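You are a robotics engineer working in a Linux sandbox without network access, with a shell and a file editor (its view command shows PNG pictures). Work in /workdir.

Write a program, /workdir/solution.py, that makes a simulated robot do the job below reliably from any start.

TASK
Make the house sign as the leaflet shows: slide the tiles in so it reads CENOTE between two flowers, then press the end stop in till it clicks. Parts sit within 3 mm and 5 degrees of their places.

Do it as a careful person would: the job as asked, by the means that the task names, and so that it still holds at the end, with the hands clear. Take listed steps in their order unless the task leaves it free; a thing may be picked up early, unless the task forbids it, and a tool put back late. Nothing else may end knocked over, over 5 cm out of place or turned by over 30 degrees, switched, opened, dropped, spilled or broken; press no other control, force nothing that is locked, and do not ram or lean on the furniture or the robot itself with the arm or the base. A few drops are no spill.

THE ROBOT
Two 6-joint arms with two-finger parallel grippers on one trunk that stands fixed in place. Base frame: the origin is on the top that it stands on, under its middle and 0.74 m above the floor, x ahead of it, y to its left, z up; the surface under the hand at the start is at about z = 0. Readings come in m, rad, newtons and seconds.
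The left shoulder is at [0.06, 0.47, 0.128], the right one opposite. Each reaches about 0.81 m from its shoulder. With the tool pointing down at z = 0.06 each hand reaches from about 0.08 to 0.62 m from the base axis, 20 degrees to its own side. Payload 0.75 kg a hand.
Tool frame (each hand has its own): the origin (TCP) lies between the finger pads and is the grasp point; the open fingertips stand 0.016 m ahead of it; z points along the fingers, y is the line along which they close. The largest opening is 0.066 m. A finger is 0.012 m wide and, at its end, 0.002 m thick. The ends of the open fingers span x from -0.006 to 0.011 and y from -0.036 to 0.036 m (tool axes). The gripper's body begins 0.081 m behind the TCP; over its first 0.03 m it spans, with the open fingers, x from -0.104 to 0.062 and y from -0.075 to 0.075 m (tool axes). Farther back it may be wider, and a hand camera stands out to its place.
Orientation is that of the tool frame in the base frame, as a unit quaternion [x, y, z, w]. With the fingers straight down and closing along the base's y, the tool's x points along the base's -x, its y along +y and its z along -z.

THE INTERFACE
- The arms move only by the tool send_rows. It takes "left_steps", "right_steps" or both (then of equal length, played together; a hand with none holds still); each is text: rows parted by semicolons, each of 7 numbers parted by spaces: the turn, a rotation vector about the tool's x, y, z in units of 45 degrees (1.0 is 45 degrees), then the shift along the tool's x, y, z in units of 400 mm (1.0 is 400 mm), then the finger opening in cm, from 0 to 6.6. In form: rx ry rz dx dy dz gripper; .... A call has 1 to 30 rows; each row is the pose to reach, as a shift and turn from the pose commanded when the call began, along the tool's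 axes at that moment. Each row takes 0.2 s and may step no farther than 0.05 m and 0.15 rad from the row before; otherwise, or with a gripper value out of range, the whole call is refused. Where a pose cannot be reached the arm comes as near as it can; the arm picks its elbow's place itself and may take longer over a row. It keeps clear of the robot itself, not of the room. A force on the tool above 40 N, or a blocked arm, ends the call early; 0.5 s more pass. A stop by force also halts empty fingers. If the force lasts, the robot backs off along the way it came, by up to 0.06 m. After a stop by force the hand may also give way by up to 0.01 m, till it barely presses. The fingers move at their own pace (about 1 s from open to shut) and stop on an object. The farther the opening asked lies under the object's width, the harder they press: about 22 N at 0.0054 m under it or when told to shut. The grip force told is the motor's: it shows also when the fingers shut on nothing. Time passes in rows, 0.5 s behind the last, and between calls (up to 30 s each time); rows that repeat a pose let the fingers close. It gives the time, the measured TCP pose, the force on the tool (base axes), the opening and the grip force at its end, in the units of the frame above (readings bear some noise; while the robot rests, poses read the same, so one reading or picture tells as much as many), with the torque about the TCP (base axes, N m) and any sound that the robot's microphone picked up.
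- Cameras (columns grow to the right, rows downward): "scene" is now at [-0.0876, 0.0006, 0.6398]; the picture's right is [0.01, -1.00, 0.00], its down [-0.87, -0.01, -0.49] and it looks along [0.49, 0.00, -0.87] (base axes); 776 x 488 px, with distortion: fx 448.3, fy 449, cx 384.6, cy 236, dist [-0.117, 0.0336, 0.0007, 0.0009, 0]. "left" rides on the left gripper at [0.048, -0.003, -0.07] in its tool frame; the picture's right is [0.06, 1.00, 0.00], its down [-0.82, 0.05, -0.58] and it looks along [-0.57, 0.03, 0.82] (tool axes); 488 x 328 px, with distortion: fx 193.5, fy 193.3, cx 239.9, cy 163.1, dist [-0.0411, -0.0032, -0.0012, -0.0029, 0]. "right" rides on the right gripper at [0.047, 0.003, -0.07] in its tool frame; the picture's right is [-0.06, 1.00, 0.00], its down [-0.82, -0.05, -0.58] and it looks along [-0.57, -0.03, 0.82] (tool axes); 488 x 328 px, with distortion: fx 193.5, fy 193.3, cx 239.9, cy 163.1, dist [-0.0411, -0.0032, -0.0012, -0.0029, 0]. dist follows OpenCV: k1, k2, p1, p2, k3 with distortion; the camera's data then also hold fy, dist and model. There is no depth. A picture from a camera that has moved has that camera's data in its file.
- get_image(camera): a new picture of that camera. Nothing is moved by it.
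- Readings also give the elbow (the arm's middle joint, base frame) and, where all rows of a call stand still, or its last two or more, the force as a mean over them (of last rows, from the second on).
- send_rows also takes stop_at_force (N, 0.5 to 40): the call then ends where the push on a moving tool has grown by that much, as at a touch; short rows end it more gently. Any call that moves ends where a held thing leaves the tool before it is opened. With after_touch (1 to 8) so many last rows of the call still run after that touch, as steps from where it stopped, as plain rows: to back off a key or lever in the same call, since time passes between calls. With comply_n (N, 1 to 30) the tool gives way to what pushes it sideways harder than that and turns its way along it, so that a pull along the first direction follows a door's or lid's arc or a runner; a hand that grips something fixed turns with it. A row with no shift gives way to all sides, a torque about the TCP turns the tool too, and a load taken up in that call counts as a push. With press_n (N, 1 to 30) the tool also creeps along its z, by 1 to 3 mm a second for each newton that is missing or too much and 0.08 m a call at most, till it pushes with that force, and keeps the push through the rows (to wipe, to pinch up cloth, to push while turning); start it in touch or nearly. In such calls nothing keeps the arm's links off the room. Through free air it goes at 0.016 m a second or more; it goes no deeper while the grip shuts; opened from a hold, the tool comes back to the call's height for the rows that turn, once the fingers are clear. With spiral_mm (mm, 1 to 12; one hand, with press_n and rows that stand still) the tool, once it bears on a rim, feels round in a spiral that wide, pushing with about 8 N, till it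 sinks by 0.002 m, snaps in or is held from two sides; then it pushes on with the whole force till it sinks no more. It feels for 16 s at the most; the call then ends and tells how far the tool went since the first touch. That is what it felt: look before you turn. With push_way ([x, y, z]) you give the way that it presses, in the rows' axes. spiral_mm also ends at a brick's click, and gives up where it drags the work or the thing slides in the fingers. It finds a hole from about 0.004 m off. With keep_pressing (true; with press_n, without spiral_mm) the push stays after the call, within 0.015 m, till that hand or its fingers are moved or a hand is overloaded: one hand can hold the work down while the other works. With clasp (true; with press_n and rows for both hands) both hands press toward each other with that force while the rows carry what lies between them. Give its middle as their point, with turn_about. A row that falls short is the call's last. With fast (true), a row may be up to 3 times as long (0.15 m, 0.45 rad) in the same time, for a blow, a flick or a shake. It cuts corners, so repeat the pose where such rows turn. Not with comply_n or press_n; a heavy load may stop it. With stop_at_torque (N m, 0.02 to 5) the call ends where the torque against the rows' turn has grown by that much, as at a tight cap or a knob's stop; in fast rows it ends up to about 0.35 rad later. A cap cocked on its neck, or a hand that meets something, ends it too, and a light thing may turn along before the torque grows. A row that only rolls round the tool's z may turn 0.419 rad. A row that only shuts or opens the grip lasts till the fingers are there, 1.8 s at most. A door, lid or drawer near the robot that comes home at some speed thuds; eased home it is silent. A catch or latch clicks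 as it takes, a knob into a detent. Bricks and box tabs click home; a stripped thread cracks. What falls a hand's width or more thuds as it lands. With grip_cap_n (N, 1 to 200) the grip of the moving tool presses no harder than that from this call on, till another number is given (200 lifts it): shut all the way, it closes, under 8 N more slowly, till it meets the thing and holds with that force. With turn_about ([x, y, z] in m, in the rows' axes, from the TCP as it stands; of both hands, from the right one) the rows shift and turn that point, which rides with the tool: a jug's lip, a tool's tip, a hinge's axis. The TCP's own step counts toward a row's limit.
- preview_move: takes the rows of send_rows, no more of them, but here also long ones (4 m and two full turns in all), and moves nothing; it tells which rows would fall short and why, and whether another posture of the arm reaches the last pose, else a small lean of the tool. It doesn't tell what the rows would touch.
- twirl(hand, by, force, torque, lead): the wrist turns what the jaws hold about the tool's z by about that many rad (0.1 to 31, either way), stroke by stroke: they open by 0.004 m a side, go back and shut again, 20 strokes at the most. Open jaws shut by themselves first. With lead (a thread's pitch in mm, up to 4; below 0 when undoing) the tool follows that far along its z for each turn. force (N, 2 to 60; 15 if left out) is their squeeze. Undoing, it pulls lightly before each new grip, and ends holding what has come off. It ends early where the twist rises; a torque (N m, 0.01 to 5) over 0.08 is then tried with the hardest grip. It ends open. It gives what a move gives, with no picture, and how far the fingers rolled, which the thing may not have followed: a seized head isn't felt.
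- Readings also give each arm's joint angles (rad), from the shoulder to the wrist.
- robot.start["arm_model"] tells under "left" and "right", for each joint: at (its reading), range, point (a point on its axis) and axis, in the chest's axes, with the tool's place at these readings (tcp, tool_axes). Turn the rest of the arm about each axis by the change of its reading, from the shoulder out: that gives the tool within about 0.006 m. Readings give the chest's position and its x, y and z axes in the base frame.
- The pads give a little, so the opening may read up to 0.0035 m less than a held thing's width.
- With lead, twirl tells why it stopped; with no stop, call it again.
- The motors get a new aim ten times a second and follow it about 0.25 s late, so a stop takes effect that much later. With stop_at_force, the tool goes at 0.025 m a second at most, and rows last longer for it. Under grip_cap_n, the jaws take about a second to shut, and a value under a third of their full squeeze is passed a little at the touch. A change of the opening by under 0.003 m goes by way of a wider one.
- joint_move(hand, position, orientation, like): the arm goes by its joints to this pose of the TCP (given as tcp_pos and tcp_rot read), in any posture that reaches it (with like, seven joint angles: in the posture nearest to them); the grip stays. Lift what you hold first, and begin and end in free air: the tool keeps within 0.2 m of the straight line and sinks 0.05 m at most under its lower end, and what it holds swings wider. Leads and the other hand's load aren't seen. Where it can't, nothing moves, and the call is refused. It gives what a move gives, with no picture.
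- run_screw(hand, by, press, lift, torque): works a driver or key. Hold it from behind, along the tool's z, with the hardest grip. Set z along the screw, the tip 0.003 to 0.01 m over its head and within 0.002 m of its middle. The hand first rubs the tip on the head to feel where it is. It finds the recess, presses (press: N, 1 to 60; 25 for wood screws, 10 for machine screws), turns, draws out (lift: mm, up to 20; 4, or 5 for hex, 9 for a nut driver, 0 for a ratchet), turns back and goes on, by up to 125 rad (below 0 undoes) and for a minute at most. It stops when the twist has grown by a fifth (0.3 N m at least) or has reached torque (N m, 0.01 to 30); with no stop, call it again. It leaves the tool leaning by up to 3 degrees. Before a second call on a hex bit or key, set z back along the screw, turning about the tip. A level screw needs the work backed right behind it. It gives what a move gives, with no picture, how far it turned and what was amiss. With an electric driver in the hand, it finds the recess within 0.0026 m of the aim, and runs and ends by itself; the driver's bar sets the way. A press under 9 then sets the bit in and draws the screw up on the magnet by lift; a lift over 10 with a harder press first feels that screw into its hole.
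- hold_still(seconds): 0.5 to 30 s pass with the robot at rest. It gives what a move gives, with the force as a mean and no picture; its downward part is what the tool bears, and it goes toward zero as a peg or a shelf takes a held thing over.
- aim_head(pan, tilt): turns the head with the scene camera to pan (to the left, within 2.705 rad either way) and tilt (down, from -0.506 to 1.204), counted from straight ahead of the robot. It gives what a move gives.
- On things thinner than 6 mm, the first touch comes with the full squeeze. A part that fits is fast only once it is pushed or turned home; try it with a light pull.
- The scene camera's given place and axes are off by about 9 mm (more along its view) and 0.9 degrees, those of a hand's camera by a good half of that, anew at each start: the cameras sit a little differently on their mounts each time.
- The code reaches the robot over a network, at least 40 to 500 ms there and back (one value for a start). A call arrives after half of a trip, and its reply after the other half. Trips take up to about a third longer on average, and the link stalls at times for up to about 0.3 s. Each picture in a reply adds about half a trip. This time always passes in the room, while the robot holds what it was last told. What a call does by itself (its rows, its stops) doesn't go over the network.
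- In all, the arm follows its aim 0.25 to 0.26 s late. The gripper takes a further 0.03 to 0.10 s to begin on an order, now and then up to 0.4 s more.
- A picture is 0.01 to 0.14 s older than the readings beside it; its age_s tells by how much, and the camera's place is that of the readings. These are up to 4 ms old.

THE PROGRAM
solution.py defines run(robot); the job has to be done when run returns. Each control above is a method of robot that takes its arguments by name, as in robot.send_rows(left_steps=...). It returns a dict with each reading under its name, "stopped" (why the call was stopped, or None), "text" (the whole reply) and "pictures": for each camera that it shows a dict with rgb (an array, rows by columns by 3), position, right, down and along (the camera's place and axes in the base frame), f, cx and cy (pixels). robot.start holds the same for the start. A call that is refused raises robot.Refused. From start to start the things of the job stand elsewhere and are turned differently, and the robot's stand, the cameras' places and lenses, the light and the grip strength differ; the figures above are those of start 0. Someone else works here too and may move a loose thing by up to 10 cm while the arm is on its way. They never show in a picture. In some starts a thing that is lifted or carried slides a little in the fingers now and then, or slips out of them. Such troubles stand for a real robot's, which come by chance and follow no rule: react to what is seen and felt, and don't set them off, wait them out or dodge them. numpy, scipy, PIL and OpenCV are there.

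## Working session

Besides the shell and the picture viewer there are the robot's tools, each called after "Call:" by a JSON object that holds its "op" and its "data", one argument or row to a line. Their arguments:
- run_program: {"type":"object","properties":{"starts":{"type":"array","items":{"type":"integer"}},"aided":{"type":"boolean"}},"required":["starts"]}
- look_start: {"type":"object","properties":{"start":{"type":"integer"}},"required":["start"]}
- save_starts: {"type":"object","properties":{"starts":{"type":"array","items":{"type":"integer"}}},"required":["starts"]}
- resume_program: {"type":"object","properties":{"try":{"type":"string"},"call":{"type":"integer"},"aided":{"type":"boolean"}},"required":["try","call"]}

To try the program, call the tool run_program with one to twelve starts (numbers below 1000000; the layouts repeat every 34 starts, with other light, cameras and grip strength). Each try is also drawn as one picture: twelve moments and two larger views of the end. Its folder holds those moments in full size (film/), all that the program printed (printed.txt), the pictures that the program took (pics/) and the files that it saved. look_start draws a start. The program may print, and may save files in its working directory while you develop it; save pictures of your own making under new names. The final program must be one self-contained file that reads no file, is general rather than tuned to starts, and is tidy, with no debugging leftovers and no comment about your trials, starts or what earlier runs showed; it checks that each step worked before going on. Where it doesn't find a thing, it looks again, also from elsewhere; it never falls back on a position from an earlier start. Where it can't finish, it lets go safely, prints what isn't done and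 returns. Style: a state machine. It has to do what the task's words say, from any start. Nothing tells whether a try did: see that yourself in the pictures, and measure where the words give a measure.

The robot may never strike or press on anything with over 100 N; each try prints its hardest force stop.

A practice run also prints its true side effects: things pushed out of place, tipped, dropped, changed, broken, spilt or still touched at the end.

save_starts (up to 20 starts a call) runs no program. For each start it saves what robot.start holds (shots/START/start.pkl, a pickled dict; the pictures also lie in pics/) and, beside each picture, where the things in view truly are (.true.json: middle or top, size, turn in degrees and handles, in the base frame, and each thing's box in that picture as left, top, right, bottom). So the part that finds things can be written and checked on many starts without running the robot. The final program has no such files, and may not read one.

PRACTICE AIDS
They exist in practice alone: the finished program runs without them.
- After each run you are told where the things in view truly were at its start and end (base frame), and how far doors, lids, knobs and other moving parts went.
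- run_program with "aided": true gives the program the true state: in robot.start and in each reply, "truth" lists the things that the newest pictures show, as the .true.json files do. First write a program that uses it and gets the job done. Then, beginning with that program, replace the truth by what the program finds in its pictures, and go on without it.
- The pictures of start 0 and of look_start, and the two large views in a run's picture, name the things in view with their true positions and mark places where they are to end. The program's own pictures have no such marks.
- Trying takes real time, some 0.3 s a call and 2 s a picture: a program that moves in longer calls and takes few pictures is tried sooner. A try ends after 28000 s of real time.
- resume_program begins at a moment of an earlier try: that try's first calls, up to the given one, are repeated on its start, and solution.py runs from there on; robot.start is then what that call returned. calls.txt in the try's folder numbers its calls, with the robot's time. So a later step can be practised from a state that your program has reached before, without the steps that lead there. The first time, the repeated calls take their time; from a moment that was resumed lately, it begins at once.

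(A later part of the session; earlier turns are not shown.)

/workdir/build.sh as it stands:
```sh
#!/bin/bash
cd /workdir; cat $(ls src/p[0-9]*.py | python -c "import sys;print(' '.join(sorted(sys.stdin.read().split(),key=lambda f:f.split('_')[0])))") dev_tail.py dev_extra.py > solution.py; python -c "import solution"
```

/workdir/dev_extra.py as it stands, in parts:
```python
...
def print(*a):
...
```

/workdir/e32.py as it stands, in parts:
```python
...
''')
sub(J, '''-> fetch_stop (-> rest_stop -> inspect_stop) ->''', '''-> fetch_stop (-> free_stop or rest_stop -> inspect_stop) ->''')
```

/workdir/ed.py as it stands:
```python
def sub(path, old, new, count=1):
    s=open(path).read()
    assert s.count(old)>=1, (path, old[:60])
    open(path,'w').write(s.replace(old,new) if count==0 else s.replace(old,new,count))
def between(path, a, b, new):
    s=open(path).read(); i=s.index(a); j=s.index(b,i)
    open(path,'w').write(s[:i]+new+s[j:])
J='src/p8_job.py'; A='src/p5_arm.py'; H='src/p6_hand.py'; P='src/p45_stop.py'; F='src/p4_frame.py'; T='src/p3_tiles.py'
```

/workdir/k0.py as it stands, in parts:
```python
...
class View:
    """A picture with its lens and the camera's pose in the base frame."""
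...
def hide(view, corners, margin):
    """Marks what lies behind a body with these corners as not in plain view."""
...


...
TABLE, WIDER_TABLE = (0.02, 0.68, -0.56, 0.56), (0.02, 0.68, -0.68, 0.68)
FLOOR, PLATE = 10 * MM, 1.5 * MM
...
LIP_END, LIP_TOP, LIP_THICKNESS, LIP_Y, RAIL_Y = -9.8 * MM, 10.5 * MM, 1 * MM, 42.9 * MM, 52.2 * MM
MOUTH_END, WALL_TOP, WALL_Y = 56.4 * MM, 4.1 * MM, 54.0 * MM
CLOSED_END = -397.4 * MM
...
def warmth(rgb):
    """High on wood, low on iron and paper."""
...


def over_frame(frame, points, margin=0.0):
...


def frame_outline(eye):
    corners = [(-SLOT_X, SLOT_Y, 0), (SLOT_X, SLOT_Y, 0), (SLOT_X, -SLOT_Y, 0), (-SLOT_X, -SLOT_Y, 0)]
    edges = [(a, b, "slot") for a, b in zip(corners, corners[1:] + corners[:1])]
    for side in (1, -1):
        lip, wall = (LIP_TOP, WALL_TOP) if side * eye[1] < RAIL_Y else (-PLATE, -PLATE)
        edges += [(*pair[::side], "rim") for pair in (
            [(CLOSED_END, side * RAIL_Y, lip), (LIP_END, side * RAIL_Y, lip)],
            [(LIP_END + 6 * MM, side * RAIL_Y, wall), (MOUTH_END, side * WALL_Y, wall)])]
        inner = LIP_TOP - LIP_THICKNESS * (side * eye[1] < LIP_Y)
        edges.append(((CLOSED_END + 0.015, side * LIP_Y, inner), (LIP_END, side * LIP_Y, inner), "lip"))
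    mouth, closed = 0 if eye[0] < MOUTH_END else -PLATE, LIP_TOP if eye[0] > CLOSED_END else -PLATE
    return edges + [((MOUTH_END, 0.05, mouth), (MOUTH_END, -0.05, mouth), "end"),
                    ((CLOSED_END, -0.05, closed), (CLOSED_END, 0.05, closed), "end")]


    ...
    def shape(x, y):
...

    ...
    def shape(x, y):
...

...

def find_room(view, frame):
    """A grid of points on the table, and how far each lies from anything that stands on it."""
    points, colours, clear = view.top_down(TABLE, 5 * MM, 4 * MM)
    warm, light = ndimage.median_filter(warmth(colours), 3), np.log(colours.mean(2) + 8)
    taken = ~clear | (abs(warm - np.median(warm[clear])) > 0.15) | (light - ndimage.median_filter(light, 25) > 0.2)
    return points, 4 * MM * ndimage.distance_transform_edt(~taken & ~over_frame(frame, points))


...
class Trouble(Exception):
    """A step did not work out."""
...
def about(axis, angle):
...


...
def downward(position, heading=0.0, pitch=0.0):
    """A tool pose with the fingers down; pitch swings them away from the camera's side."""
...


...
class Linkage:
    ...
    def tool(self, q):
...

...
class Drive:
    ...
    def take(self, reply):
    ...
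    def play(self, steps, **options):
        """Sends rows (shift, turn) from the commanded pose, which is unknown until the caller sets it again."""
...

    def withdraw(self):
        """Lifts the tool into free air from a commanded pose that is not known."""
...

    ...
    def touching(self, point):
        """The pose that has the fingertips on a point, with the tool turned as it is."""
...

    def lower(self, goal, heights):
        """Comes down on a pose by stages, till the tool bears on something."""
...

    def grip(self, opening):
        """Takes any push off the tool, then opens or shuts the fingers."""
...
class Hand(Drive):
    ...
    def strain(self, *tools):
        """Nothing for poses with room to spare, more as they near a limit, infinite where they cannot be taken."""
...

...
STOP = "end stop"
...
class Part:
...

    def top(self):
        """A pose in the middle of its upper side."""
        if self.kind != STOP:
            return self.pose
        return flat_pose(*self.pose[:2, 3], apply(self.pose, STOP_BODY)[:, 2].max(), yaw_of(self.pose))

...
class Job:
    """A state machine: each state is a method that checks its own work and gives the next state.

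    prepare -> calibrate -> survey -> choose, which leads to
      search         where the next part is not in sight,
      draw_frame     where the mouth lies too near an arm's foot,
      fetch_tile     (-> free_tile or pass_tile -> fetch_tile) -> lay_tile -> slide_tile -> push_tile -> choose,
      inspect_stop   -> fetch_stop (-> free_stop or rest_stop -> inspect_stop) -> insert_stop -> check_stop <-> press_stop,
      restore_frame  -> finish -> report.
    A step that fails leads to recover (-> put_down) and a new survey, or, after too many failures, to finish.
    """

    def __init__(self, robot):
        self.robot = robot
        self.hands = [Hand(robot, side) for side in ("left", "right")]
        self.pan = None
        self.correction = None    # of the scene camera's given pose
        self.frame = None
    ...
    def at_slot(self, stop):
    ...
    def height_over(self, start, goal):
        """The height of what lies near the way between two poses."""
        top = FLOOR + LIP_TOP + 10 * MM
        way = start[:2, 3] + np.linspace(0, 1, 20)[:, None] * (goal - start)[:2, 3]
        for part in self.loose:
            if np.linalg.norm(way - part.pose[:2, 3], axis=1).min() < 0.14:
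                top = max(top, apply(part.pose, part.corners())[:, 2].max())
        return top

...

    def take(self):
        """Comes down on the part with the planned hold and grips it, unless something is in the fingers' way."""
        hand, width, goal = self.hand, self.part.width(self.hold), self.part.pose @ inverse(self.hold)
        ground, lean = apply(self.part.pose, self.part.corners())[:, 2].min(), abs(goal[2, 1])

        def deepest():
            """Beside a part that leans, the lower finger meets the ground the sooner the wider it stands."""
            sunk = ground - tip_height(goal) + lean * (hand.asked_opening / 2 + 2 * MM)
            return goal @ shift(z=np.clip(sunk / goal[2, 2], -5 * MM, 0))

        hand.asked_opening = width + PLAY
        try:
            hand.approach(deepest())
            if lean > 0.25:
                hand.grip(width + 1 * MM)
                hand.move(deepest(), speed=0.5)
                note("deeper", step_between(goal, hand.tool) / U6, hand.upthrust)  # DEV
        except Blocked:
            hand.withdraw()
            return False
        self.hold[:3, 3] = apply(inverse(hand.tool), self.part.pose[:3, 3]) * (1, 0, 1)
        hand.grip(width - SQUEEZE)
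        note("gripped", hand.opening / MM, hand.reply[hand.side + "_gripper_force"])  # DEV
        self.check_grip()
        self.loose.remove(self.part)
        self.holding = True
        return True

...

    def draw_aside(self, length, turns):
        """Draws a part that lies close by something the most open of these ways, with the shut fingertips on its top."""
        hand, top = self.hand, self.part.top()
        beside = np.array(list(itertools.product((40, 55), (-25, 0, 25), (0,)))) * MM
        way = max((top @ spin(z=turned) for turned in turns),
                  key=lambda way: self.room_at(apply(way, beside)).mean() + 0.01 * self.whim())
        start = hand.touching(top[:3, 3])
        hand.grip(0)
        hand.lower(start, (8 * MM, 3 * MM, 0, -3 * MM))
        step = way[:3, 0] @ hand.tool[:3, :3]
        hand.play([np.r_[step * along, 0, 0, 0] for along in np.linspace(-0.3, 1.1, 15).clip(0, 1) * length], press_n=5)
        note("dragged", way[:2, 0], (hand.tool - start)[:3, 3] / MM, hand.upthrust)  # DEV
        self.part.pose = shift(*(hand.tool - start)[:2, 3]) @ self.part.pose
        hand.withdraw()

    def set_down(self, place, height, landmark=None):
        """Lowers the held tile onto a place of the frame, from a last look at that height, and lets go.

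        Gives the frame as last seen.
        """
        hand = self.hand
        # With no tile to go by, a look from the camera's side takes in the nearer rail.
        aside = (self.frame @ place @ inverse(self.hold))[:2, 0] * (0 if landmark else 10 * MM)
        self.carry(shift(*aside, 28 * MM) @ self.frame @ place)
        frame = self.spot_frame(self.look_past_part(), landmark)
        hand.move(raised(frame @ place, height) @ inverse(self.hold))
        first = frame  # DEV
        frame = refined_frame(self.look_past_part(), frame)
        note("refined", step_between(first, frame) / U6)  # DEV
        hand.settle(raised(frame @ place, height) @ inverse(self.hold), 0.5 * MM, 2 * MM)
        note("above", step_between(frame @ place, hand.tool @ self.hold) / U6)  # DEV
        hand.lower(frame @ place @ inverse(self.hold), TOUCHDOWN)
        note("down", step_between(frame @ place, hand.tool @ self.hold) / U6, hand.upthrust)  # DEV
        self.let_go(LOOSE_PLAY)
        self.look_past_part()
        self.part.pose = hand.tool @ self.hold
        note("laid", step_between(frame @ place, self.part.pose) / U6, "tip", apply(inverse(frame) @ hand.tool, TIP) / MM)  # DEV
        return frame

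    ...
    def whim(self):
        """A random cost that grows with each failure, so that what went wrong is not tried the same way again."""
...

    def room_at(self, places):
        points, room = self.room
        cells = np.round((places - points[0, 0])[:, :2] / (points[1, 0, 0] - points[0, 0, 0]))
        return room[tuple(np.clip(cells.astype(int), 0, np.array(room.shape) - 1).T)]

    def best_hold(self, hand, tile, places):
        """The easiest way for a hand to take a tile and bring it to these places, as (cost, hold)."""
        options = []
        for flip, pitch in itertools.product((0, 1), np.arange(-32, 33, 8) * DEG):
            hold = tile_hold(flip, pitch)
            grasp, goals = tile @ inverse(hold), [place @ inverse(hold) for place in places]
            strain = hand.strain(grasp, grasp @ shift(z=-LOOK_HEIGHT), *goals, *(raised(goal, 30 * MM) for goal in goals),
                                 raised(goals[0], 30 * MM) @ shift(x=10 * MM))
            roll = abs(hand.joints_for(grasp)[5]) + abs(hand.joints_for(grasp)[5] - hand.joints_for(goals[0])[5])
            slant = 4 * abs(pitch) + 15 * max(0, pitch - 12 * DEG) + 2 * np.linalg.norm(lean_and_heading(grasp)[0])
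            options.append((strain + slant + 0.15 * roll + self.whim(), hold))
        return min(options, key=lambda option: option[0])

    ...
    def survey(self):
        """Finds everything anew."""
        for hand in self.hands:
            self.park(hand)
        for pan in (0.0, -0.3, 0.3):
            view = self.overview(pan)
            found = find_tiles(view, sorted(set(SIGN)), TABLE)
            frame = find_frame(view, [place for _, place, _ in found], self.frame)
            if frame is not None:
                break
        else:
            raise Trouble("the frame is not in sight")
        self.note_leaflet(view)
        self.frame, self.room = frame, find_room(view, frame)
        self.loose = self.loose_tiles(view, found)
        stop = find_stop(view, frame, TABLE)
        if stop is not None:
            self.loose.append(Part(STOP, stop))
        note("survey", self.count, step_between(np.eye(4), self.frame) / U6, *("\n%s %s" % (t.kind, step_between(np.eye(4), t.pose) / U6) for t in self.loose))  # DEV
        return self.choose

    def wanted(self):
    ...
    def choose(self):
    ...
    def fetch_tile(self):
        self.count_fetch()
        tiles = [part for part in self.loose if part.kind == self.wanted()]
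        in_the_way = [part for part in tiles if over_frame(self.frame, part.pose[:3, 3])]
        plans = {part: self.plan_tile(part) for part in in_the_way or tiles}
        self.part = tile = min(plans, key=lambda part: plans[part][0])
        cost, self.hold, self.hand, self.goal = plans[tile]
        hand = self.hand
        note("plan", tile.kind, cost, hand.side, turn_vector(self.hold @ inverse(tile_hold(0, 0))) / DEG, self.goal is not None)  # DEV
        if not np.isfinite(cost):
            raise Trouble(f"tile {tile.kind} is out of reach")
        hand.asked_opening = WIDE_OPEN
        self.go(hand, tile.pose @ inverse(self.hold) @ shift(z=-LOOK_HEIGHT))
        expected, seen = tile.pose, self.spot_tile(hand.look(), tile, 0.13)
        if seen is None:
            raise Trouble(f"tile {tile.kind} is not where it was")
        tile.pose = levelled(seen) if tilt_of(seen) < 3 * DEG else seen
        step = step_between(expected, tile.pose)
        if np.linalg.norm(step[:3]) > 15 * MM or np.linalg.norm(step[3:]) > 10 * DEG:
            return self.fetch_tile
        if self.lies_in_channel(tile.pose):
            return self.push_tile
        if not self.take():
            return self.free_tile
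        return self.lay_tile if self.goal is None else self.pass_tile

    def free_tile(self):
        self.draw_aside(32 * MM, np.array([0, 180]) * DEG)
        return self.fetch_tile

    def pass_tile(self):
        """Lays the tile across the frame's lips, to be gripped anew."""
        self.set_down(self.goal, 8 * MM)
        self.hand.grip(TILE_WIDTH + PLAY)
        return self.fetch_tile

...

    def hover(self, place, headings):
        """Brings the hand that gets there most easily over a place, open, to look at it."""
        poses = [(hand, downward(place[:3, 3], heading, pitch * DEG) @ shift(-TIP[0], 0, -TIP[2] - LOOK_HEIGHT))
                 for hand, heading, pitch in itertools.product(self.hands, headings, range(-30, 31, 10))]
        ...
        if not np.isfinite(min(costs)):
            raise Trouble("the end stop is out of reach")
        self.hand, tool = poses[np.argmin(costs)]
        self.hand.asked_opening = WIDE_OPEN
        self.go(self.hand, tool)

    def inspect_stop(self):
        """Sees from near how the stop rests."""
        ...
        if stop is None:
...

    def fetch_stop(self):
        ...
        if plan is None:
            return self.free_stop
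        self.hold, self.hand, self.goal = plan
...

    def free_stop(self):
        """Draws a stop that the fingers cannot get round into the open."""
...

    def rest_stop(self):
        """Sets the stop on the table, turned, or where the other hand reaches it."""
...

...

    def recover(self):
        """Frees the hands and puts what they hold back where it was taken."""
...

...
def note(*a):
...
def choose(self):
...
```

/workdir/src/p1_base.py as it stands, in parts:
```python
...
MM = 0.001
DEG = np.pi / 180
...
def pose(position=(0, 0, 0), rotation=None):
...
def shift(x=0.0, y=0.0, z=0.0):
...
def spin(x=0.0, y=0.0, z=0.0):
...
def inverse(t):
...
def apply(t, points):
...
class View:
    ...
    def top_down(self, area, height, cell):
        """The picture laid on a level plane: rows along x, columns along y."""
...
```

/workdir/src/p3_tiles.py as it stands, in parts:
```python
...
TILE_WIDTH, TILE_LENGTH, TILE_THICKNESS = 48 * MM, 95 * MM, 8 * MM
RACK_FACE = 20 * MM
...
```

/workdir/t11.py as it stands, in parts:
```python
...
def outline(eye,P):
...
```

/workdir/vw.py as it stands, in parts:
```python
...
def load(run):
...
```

View /workdir/v/m.png

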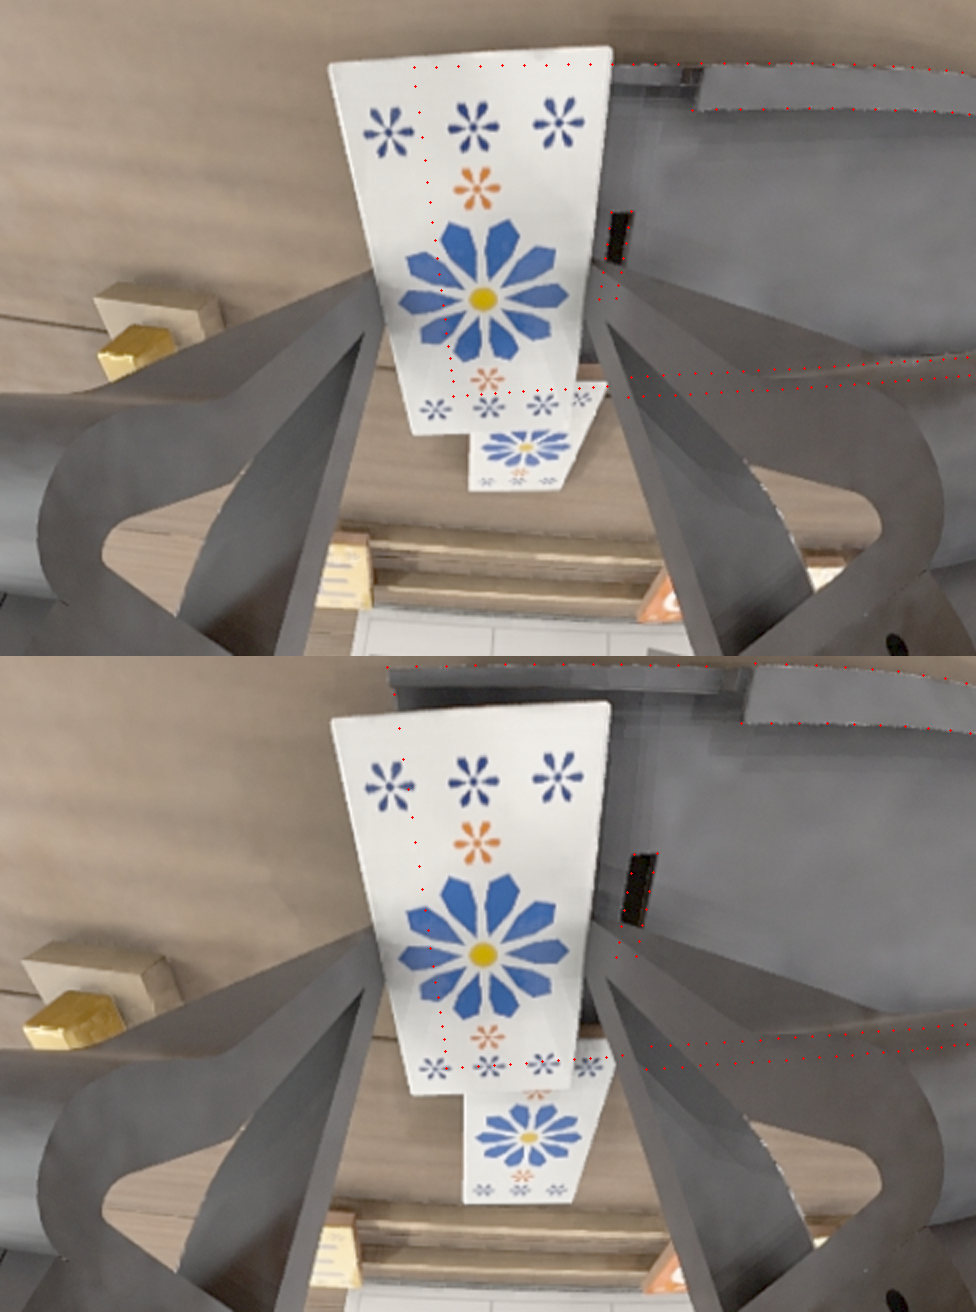

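```bash
cd /workdir && cat > e48.py <<'E'
from ed import *
# room map without the loose parts
between(P,'def find_room(','    return points, 4 * MM','''def find_room(view, frame, loose):
    """A grid of points on the table, and how far each lies from anything on it but the loose parts with these corners."""
    points, colours, clear = view.top_down(TABLE, 5 * MM, 4 * MM)
    warm, light = ndimage.median_filter(warmth(colours), 3), np.log(colours.mean(2) + 8)
    taken = (abs(warm - np.median(warm[clear])) > 0.15) | (light - ndimage.median_filter(light, 25) > 0.2)
    for corners in loose:
        hide(view, corners, 2)
    taken = ~clear | (taken & view.top_down(TABLE, 5 * MM, 4 * MM)[2])
''')
sub(J,'''        self.frame, self.room = frame, find_room(view, frame)
''','''        self.frame = frame
''')
sub(J,'''            self.loose.append(Part(STOP, stop))
        note("survey"''','''            self.loose.append(Part(STOP, stop))
        self.room = find_room(view, frame, [part.outline() for part in self.loose])
        note("survey"''')
sub(J,'''    def top(self):
''','''    def outline(self):
        """Its corners where it lies."""
        return apply(self.pose, self.corners())

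    def top(self):
''')
sub(J,'apply(part.pose, part.corners())','part.outline()',0)
sub(J,'apply(self.part.pose, self.part.corners())','self.part.outline()',0)
sub(F,'def frame_outline(eye):','''def frame_heights(frame, points, tiles):
    """How high the frame stands at these points, with so many tiles just inside its lips."""
    x, y, _ = np.moveaxis(apply(inverse(frame), points), -1, 0)
    under_lips = x < LIP_END
    return FLOOR + np.select([under_lips & ((abs(y) > LIP_Y) | (x < CLOSED_END + 6 * MM)), abs(y) > TILE_LENGTH / 2,
                              under_lips & (x > LIP_END - tiles * TILE_WIDTH)], [LIP_TOP, WALL_TOP, TILE_THICKNESS])


def frame_outline(eye):''')
between(J,'    def draw_aside(','    def set_down(','')
between(J,'    def room_at(','    def best_hold(','''    def cells(self, places):
        """The row and column of the room's grid that each place lies in."""
        points = self.room[0]
        cells = np.round((places - points[0, 0])[..., :2] / (points[1, 0, 0] - points[0, 0, 0]))
        return np.moveaxis(np.clip(cells, 0, np.array(points.shape[:2]) - 1).astype(np.int32), -1, 0)

    def room_at(self, places):
        return self.room[1][tuple(self.cells(places))]

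    def room_beside(self, part):
        """For each point of the room's grid, how far it lies from anything that stands higher than a part's underside."""
        points, room = self.room
        heights = np.where(over_frame(self.frame, points), frame_heights(self.frame, points, self.count),
                           (RACK_FACE - TILE_THICKNESS) * (room == 0))
        for other in self.loose:
            if other is not part:
                cv2.fillConvexPoly(heights, cv2.convexHull(self.cells(other.outline())[::-1].T.copy()), other.top()[2, 3])
        return (points[1, 0, 0] - points[0, 0, 0]) * ndimage.distance_transform_edt(heights < part.outline()[:, 2].min() + 3 * MM)

    def way_out(self, tool):
        """The shift that gives the part most room round it, with least in its way, when the tool draws it along."""
        room, top = self.room_beside(self.part), self.part.top()
        corners = 0.85 * self.part.outline() + 0.15 * top[:3, 3]
        body = (corners[:, None] + corners).reshape(-1, 3) / 2
        beside = np.array([apply(top @ spin(z=quarter * np.pi / 2), (28 * MM, 0, 0)) for quarter in range(4)])

        def cost(way):
            crowding = np.mean(room[tuple(self.cells(body + np.linspace(0.2, 1, 5)[:, None, None] * way))] == 0)
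            ease = np.log(np.minimum(room[tuple(self.cells(beside + way))], 30 * MM) + 4 * MM).sum()
            return (15 * crowding - ease + 10 * np.linalg.norm(way) + 3 * abs(top[0, 3] + way[0] - 0.3)
                    + self.hand.strain(pose(1.2 * way) @ tool) + 0.3 * self.whim())

        return min((about(2, turned * DEG)[:, 0] * length * MM for turned in range(0, 360, 15) for length in (25, 50, 75)), key=cost)

''')
between(J,'    def free_tile(self):','    def pass_tile(','')
between(J,'    def free_stop(self):','    def rest_stop(','')
sub(J,'self.free_tile','self.free_part',0); sub(J,'self.free_stop','self.free_part',0)
sub(J,'''    def recover(self):''','''    def free_part(self):
        """Draws a part that the fingers do not get round into the open, with their shut tips on its top."""
        if self.part.kind == STOP and self.at_slot(self.part.pose):
            raise Trouble("the fingers do not get round the end stop")
        top = self.part.top()
        self.hover(top, np.arange(0, 360, 45) * DEG)
        hand = self.hand
        start = hand.touching(top[:3, 3])
        way = self.way_out(start)
        steps = np.linspace(-0.2, 1.1, 24).clip(0, 1)[:, None] * way * (1 + 8 * MM / np.linalg.norm(way))
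        steps[:, 2] = np.clip(-steps @ top[:3, 2] / top[2, 2], min(0, TILE_THICKNESS - top[2, 3]), 0)
        hand.grip(0)
        hand.lower(start, (8 * MM, 3 * MM, 0, -3 * MM))
        hand.play([np.r_[step @ hand.tool[:3, :3], 0, 0, 0] for step in steps], press_n=5)
        note("dragged", way / MM, (hand.tool - start)[:3, 3] / MM, hand.upthrust)  # DEV
        self.part.pose = shift(*(hand.tool - start)[:2, 3]) @ self.part.pose
        hand.withdraw()
        return self.choose

    def recover(self):''')
sub(J,'in_the_way = [part for part in tiles if over_frame(self.frame, part.pose[:3, 3])]','in_the_way = [part for part in tiles if over_frame(self.frame, part.outline(), 10 * MM).any()]')
sub(J,'(-> free_tile or pass_tile -> fetch_tile)','(-> pass_tile -> fetch_tile)')
sub(J,'(-> free_stop or rest_stop -> inspect_stop)','(-> rest_stop -> inspect_stop)')
sub(J,'''    A step that fails leads''','''    A part that the fingers do not get round leads to free_part, and from there to choose.
    A step that fails leads''')
sub(J,'''            raise Trouble("the end stop is out of reach")
        self.hand, tool = poses''','''            raise Trouble(f"'{self.wanted()}' is out of reach")
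        self.hand, tool = poses''')
# hover belongs with the handling now
s=open(J).read(); i=s.index('    def hover('); j=s.index('    def inspect_stop('); h=s[i:j]; s=s[:i]+s[j:]
s=s.replace('    def take(self):',h+'    def take(self):'); open(J,'w').write(s)
E
python3 e48.py; grep -n "def hide" -A8 src/p1_base.py; grep -n "def yaw_of" -A3 src/p1_base.py; grep -n "release E\|== survey 2\|== fetch_tile 6" runs/031_start112/notes.txt | head -5; grep -n "in channel" runs/031_start112/notes.txt | tail -1
```

```text
72:def yaw_of(t):
73-    return np.arctan2(t[1, 0], t[0, 0])
74-
75-
192:[126] release E [ 23.25 -75.35  33.72 -10.3    8.38 -75.63]
195:[128] == survey 2 left 268.70
479:[348] == fetch_tile 6 left 710.30
488:[365] == fetch_tile 6 left 739.40
491:[367] == fetch_tile 6 left 742.00
477:[348] in channel [-28.38  -0.06  -0.3    0.06   1.66   0.86]
```

```bash
cd /workdir && grep -n "def hide" -A10 src/p25_fingers.py | head -50; python3 mkres.py 031_start112 6 -28.4 && cat >> dev_extra.py <<'E'
_choose = Job.choose
def choose(self):
    return self.finish if self.count > 6 else _choose(self)
Job.choose = choose
E
./build.sh; cp solution.py k0.py; cat > t50.py <<'E'
"""offline: the drag planned for every loose part of a survey picture"""
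import pickle,numpy as np,sys,cv2,time
np.set_printoptions(precision=1,suppress=True,linewidth=200)
import k0 as s
s.note=lambda *a:None
ims=[]
for spec in sys.argv[1:]:
    run,n,count=spec.split(':'); n=int(n)
    start,log=pickle.load(open(f'runs/{run}/log.pkl','rb')); v=next(v for v in pickle.load(open(f'runs/{run}/views.pkl','rb')) if v['n']>=n and v['side']=='scene')
    class R: pass
    r=R(); r.start=start; j=s.Job(r); j.count=int(count); j.frame=v['frame']
    view=s.View(list(log[v['n']-1][2]['pictures'].values())[0]); view.pose=v['pose']; j.overview=lambda pan=0: view
    j.survey(); 
    im=cv2.cvtColor((np.clip(j.room[1]/0.04,0,1)*200).astype(np.uint8),cv2.COLOR_GRAY2BGR); im=cv2.resize(im,None,fx=3,fy=3,interpolation=0)
    for p in j.loose:
        j.part=p; j.hand=j.hands[int(p.pose[1,3]<0)]; t=time.time()
        way=j.way_out(s.downward(p.top()[:3,3]+(0,0,0.016)))
        print(p.kind,p.pose[:3,3]*1000,'way',way*1000,'%.1fs'%(time.time()-t))
        cv2.polylines(im,[cv2.convexHull(3*j.cells(p.outline())[::-1].T.copy())],True,(0,200,255))
        a,b=(tuple(int(c) for c in 3*j.cells(q)[::-1]) for q in (p.pose[:3,3],p.pose[:3,3]+way)); cv2.arrowedLine(im,a,b,(0,0,255),2)
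    ims.append(im[::-1,::-1][60:440,60:780])
while len(ims)%2: ims.append(ims[0]*0)
cv2.imwrite('v/m.png',np.vstack([np.hstack(ims[i:i+2]) for i in range(0,len(ims),2)]))
E
python3 t50.py 031_start112:128:2 031_start112:540:6 031_start118:86:1 028_start52071:149:3
```

```text
50:def hide(view, corners, margin):
51-    """Marks what lies behind a body with these corners as not in plain view."""
52-    outline = cv2.convexHull(np.round(view.project(corners)).astype(np.int32))
53-    cv2.fillPoly(view.clear, [outline], 0)
54-    cv2.polylines(view.clear, [outline], True, 0, 2 * margin + 1)
55-
56-
57:def hide_fingers(view, tool, opening):
58-    height, width = view.clear.shape
59-    corners = np.array([TIP_NEAR + 0.72 * (KNUCKLE - TIP_NEAR), TIP_NEAR, TIP_FAR, ROOT]) + (0, opening / 2, 0)
60-    for side in (1, -1):
61-        pixels = view.project(apply(tool, corners * (1, side, 1)))
62-        border = width / 2 * (1 + 1.2 * side)
63-        rest = [(pixels[-1, 0], 1.2 * height), (border, 1.2 * height), (border, pixels[0, 1] - 12)]
64-        outline = np.round(np.vstack([pixels, rest])).astype(np.int32)
65-        cv2.fillPoly(view.clear, [outline], 0)
66-        cv2.polylines(view.clear, [outline], True, 0, 5)
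67-Traceback (most recent call last):
  File "/workdir/t50.py", line 13, in <module>
    j.survey();
    ~~~~~~~~^^
  File "/workdir/k0.py", line 1665, in survey
    self.park(hand)
    ~~~~~~~~~^^^^^^
  File "/workdir/k0.py", line 1381, in park
    hand.travel(hand.home, 0.08)
    ~~~~~~~~~~~^^^^^^^^^^^^^^^^^
  File "/workdir/k0.py", line 1076, in travel
    self.move(*best[1])
    ~~~~~~~~~^^^^^^^^^^
  File "/workdir/k0.py", line 913, in move
    self.follow(tools)
    ~~~~~~~~~~~^^^^^^^
  File "/workdir/k0.py", line 2033, in _f
    _follow(self, tools)
    ~~~~~~~^^^^^^^^^^^^^
  File "/workdir/k0.py", line 887, in follow
    self.send(commands)
    ~~~~~~~~~^^^^^^^^^^
  File "/workdir/k0.py", line 861, in send
    step = step_between(last, aim)
  File "/workdir/k0.py", line 68, in step_between
    relative = inverse(a) @ b
               ~~~~~~~^^^
  File "/workdir/k0.py", line 55, in inverse
    return pose(-t[:3, :3].T @ t[:3, 3], t[:3, :3].T)
                 ~^^^^^^^^
TypeError: 'NoneType' object is not subscriptable
```

View /workdir/v/m.png

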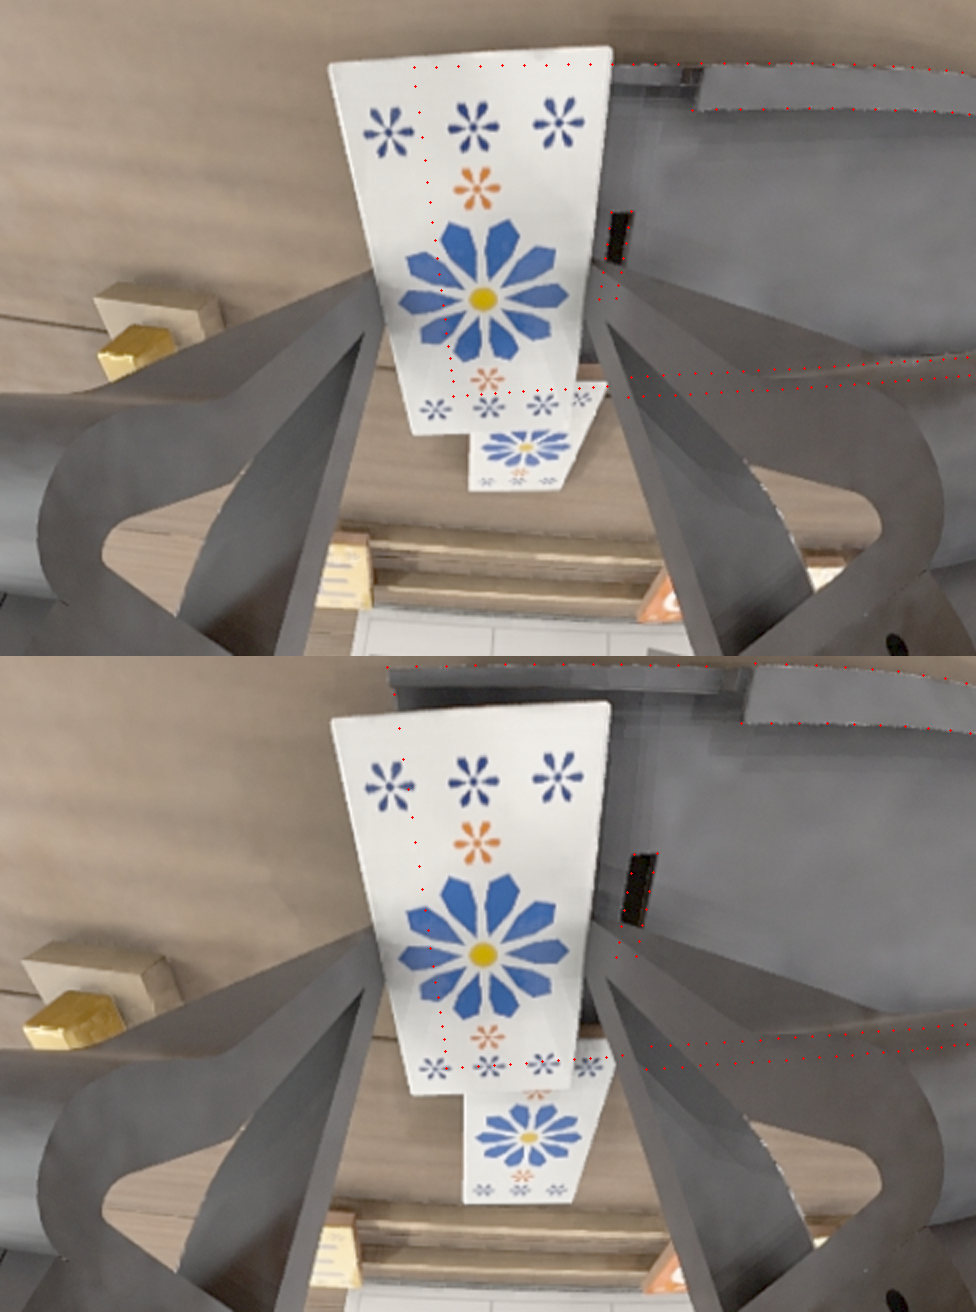

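```bash
cd /workdir && sed -i 's/    j.survey(); /    j.park=lambda h:None; j.survey()/' t50.py && python3 t50.py 031_start112:128:2 031_start112:540:6 031_start118:86:1 028_start52071:149:3 | cut -c1-90
```

```text
E [ 460.63 -334.36   18.23] way [-25.   0.   0.] 0.0s
* [ 463.9  -171.31   15.34] way [-75.   0.   0.] 0.0s
O [448.64 -73.94  18.68] way [-25.   0.   0.] 0.0s
E [391.64  43.97  15.46] way [24.15  6.47  0.  ] 0.0s
T [459.38 171.22  17.25] way [-75.   0.   0.] 0.0s
N [445.84 241.7   20.7 ] way [-21.65  12.5    0.  ] 0.0s
end stop [ 362.16 -388.84    7.  ] way [ 21.65 -12.5    0.  ] 0.0s
* [ 463.72 -171.3    15.55] way [-75.   0.   0.] 0.0s
E [393.53  -8.09   9.91] way [ -6.47 -24.15   0.  ] 0.0s
end stop [ 361.93 -388.74    6.98] way [ -0. -50.   0.] 0.0s
N [304.7  256.46   9.21] way [-6.47 24.15  0.  ] 0.0s
T [396.7  131.43  19.21] way [-25.   0.   0.] 0.0s
E [403.08 -70.42  18.94] way [-17.68  17.68   0.  ] 0.0s
O [ 398.95 -137.54   19.36] way [-24.15  -6.47   0.  ] 0.0s
* [ 398.27 -227.07   17.63] way [-25.   0.   0.] 0.0s
C [ 153.7  -291.21   20.49] way [ 53.03 -53.03   0.  ] 0.0s
E [ 400.27 -387.91   13.47] way [-72.44 -19.41   0.  ] 0.0s
end stop [ 286.61 -333.94   19.01] way [12.5  21.65  0.  ] 0.0s
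T [355.89 207.53  17.73] way [21.65 12.5   0.  ] 0.0s
N [216.91 222.51  25.2 ] way [35.36 35.36  0.  ] 0.0s
E [352.16  38.82  16.2 ] way [-50.   0.   0.] 0.0s
O [355.99 -57.1   20.38] way [-24.15   6.47   0.  ] 0.0s
* [ 358.57 -131.23   18.27] way [-21.65 -12.5    0.  ] 0.0s
end stop [ 321.64 -362.57    6.99] way [-21.65 -12.5    0.  ] 0.0s
```

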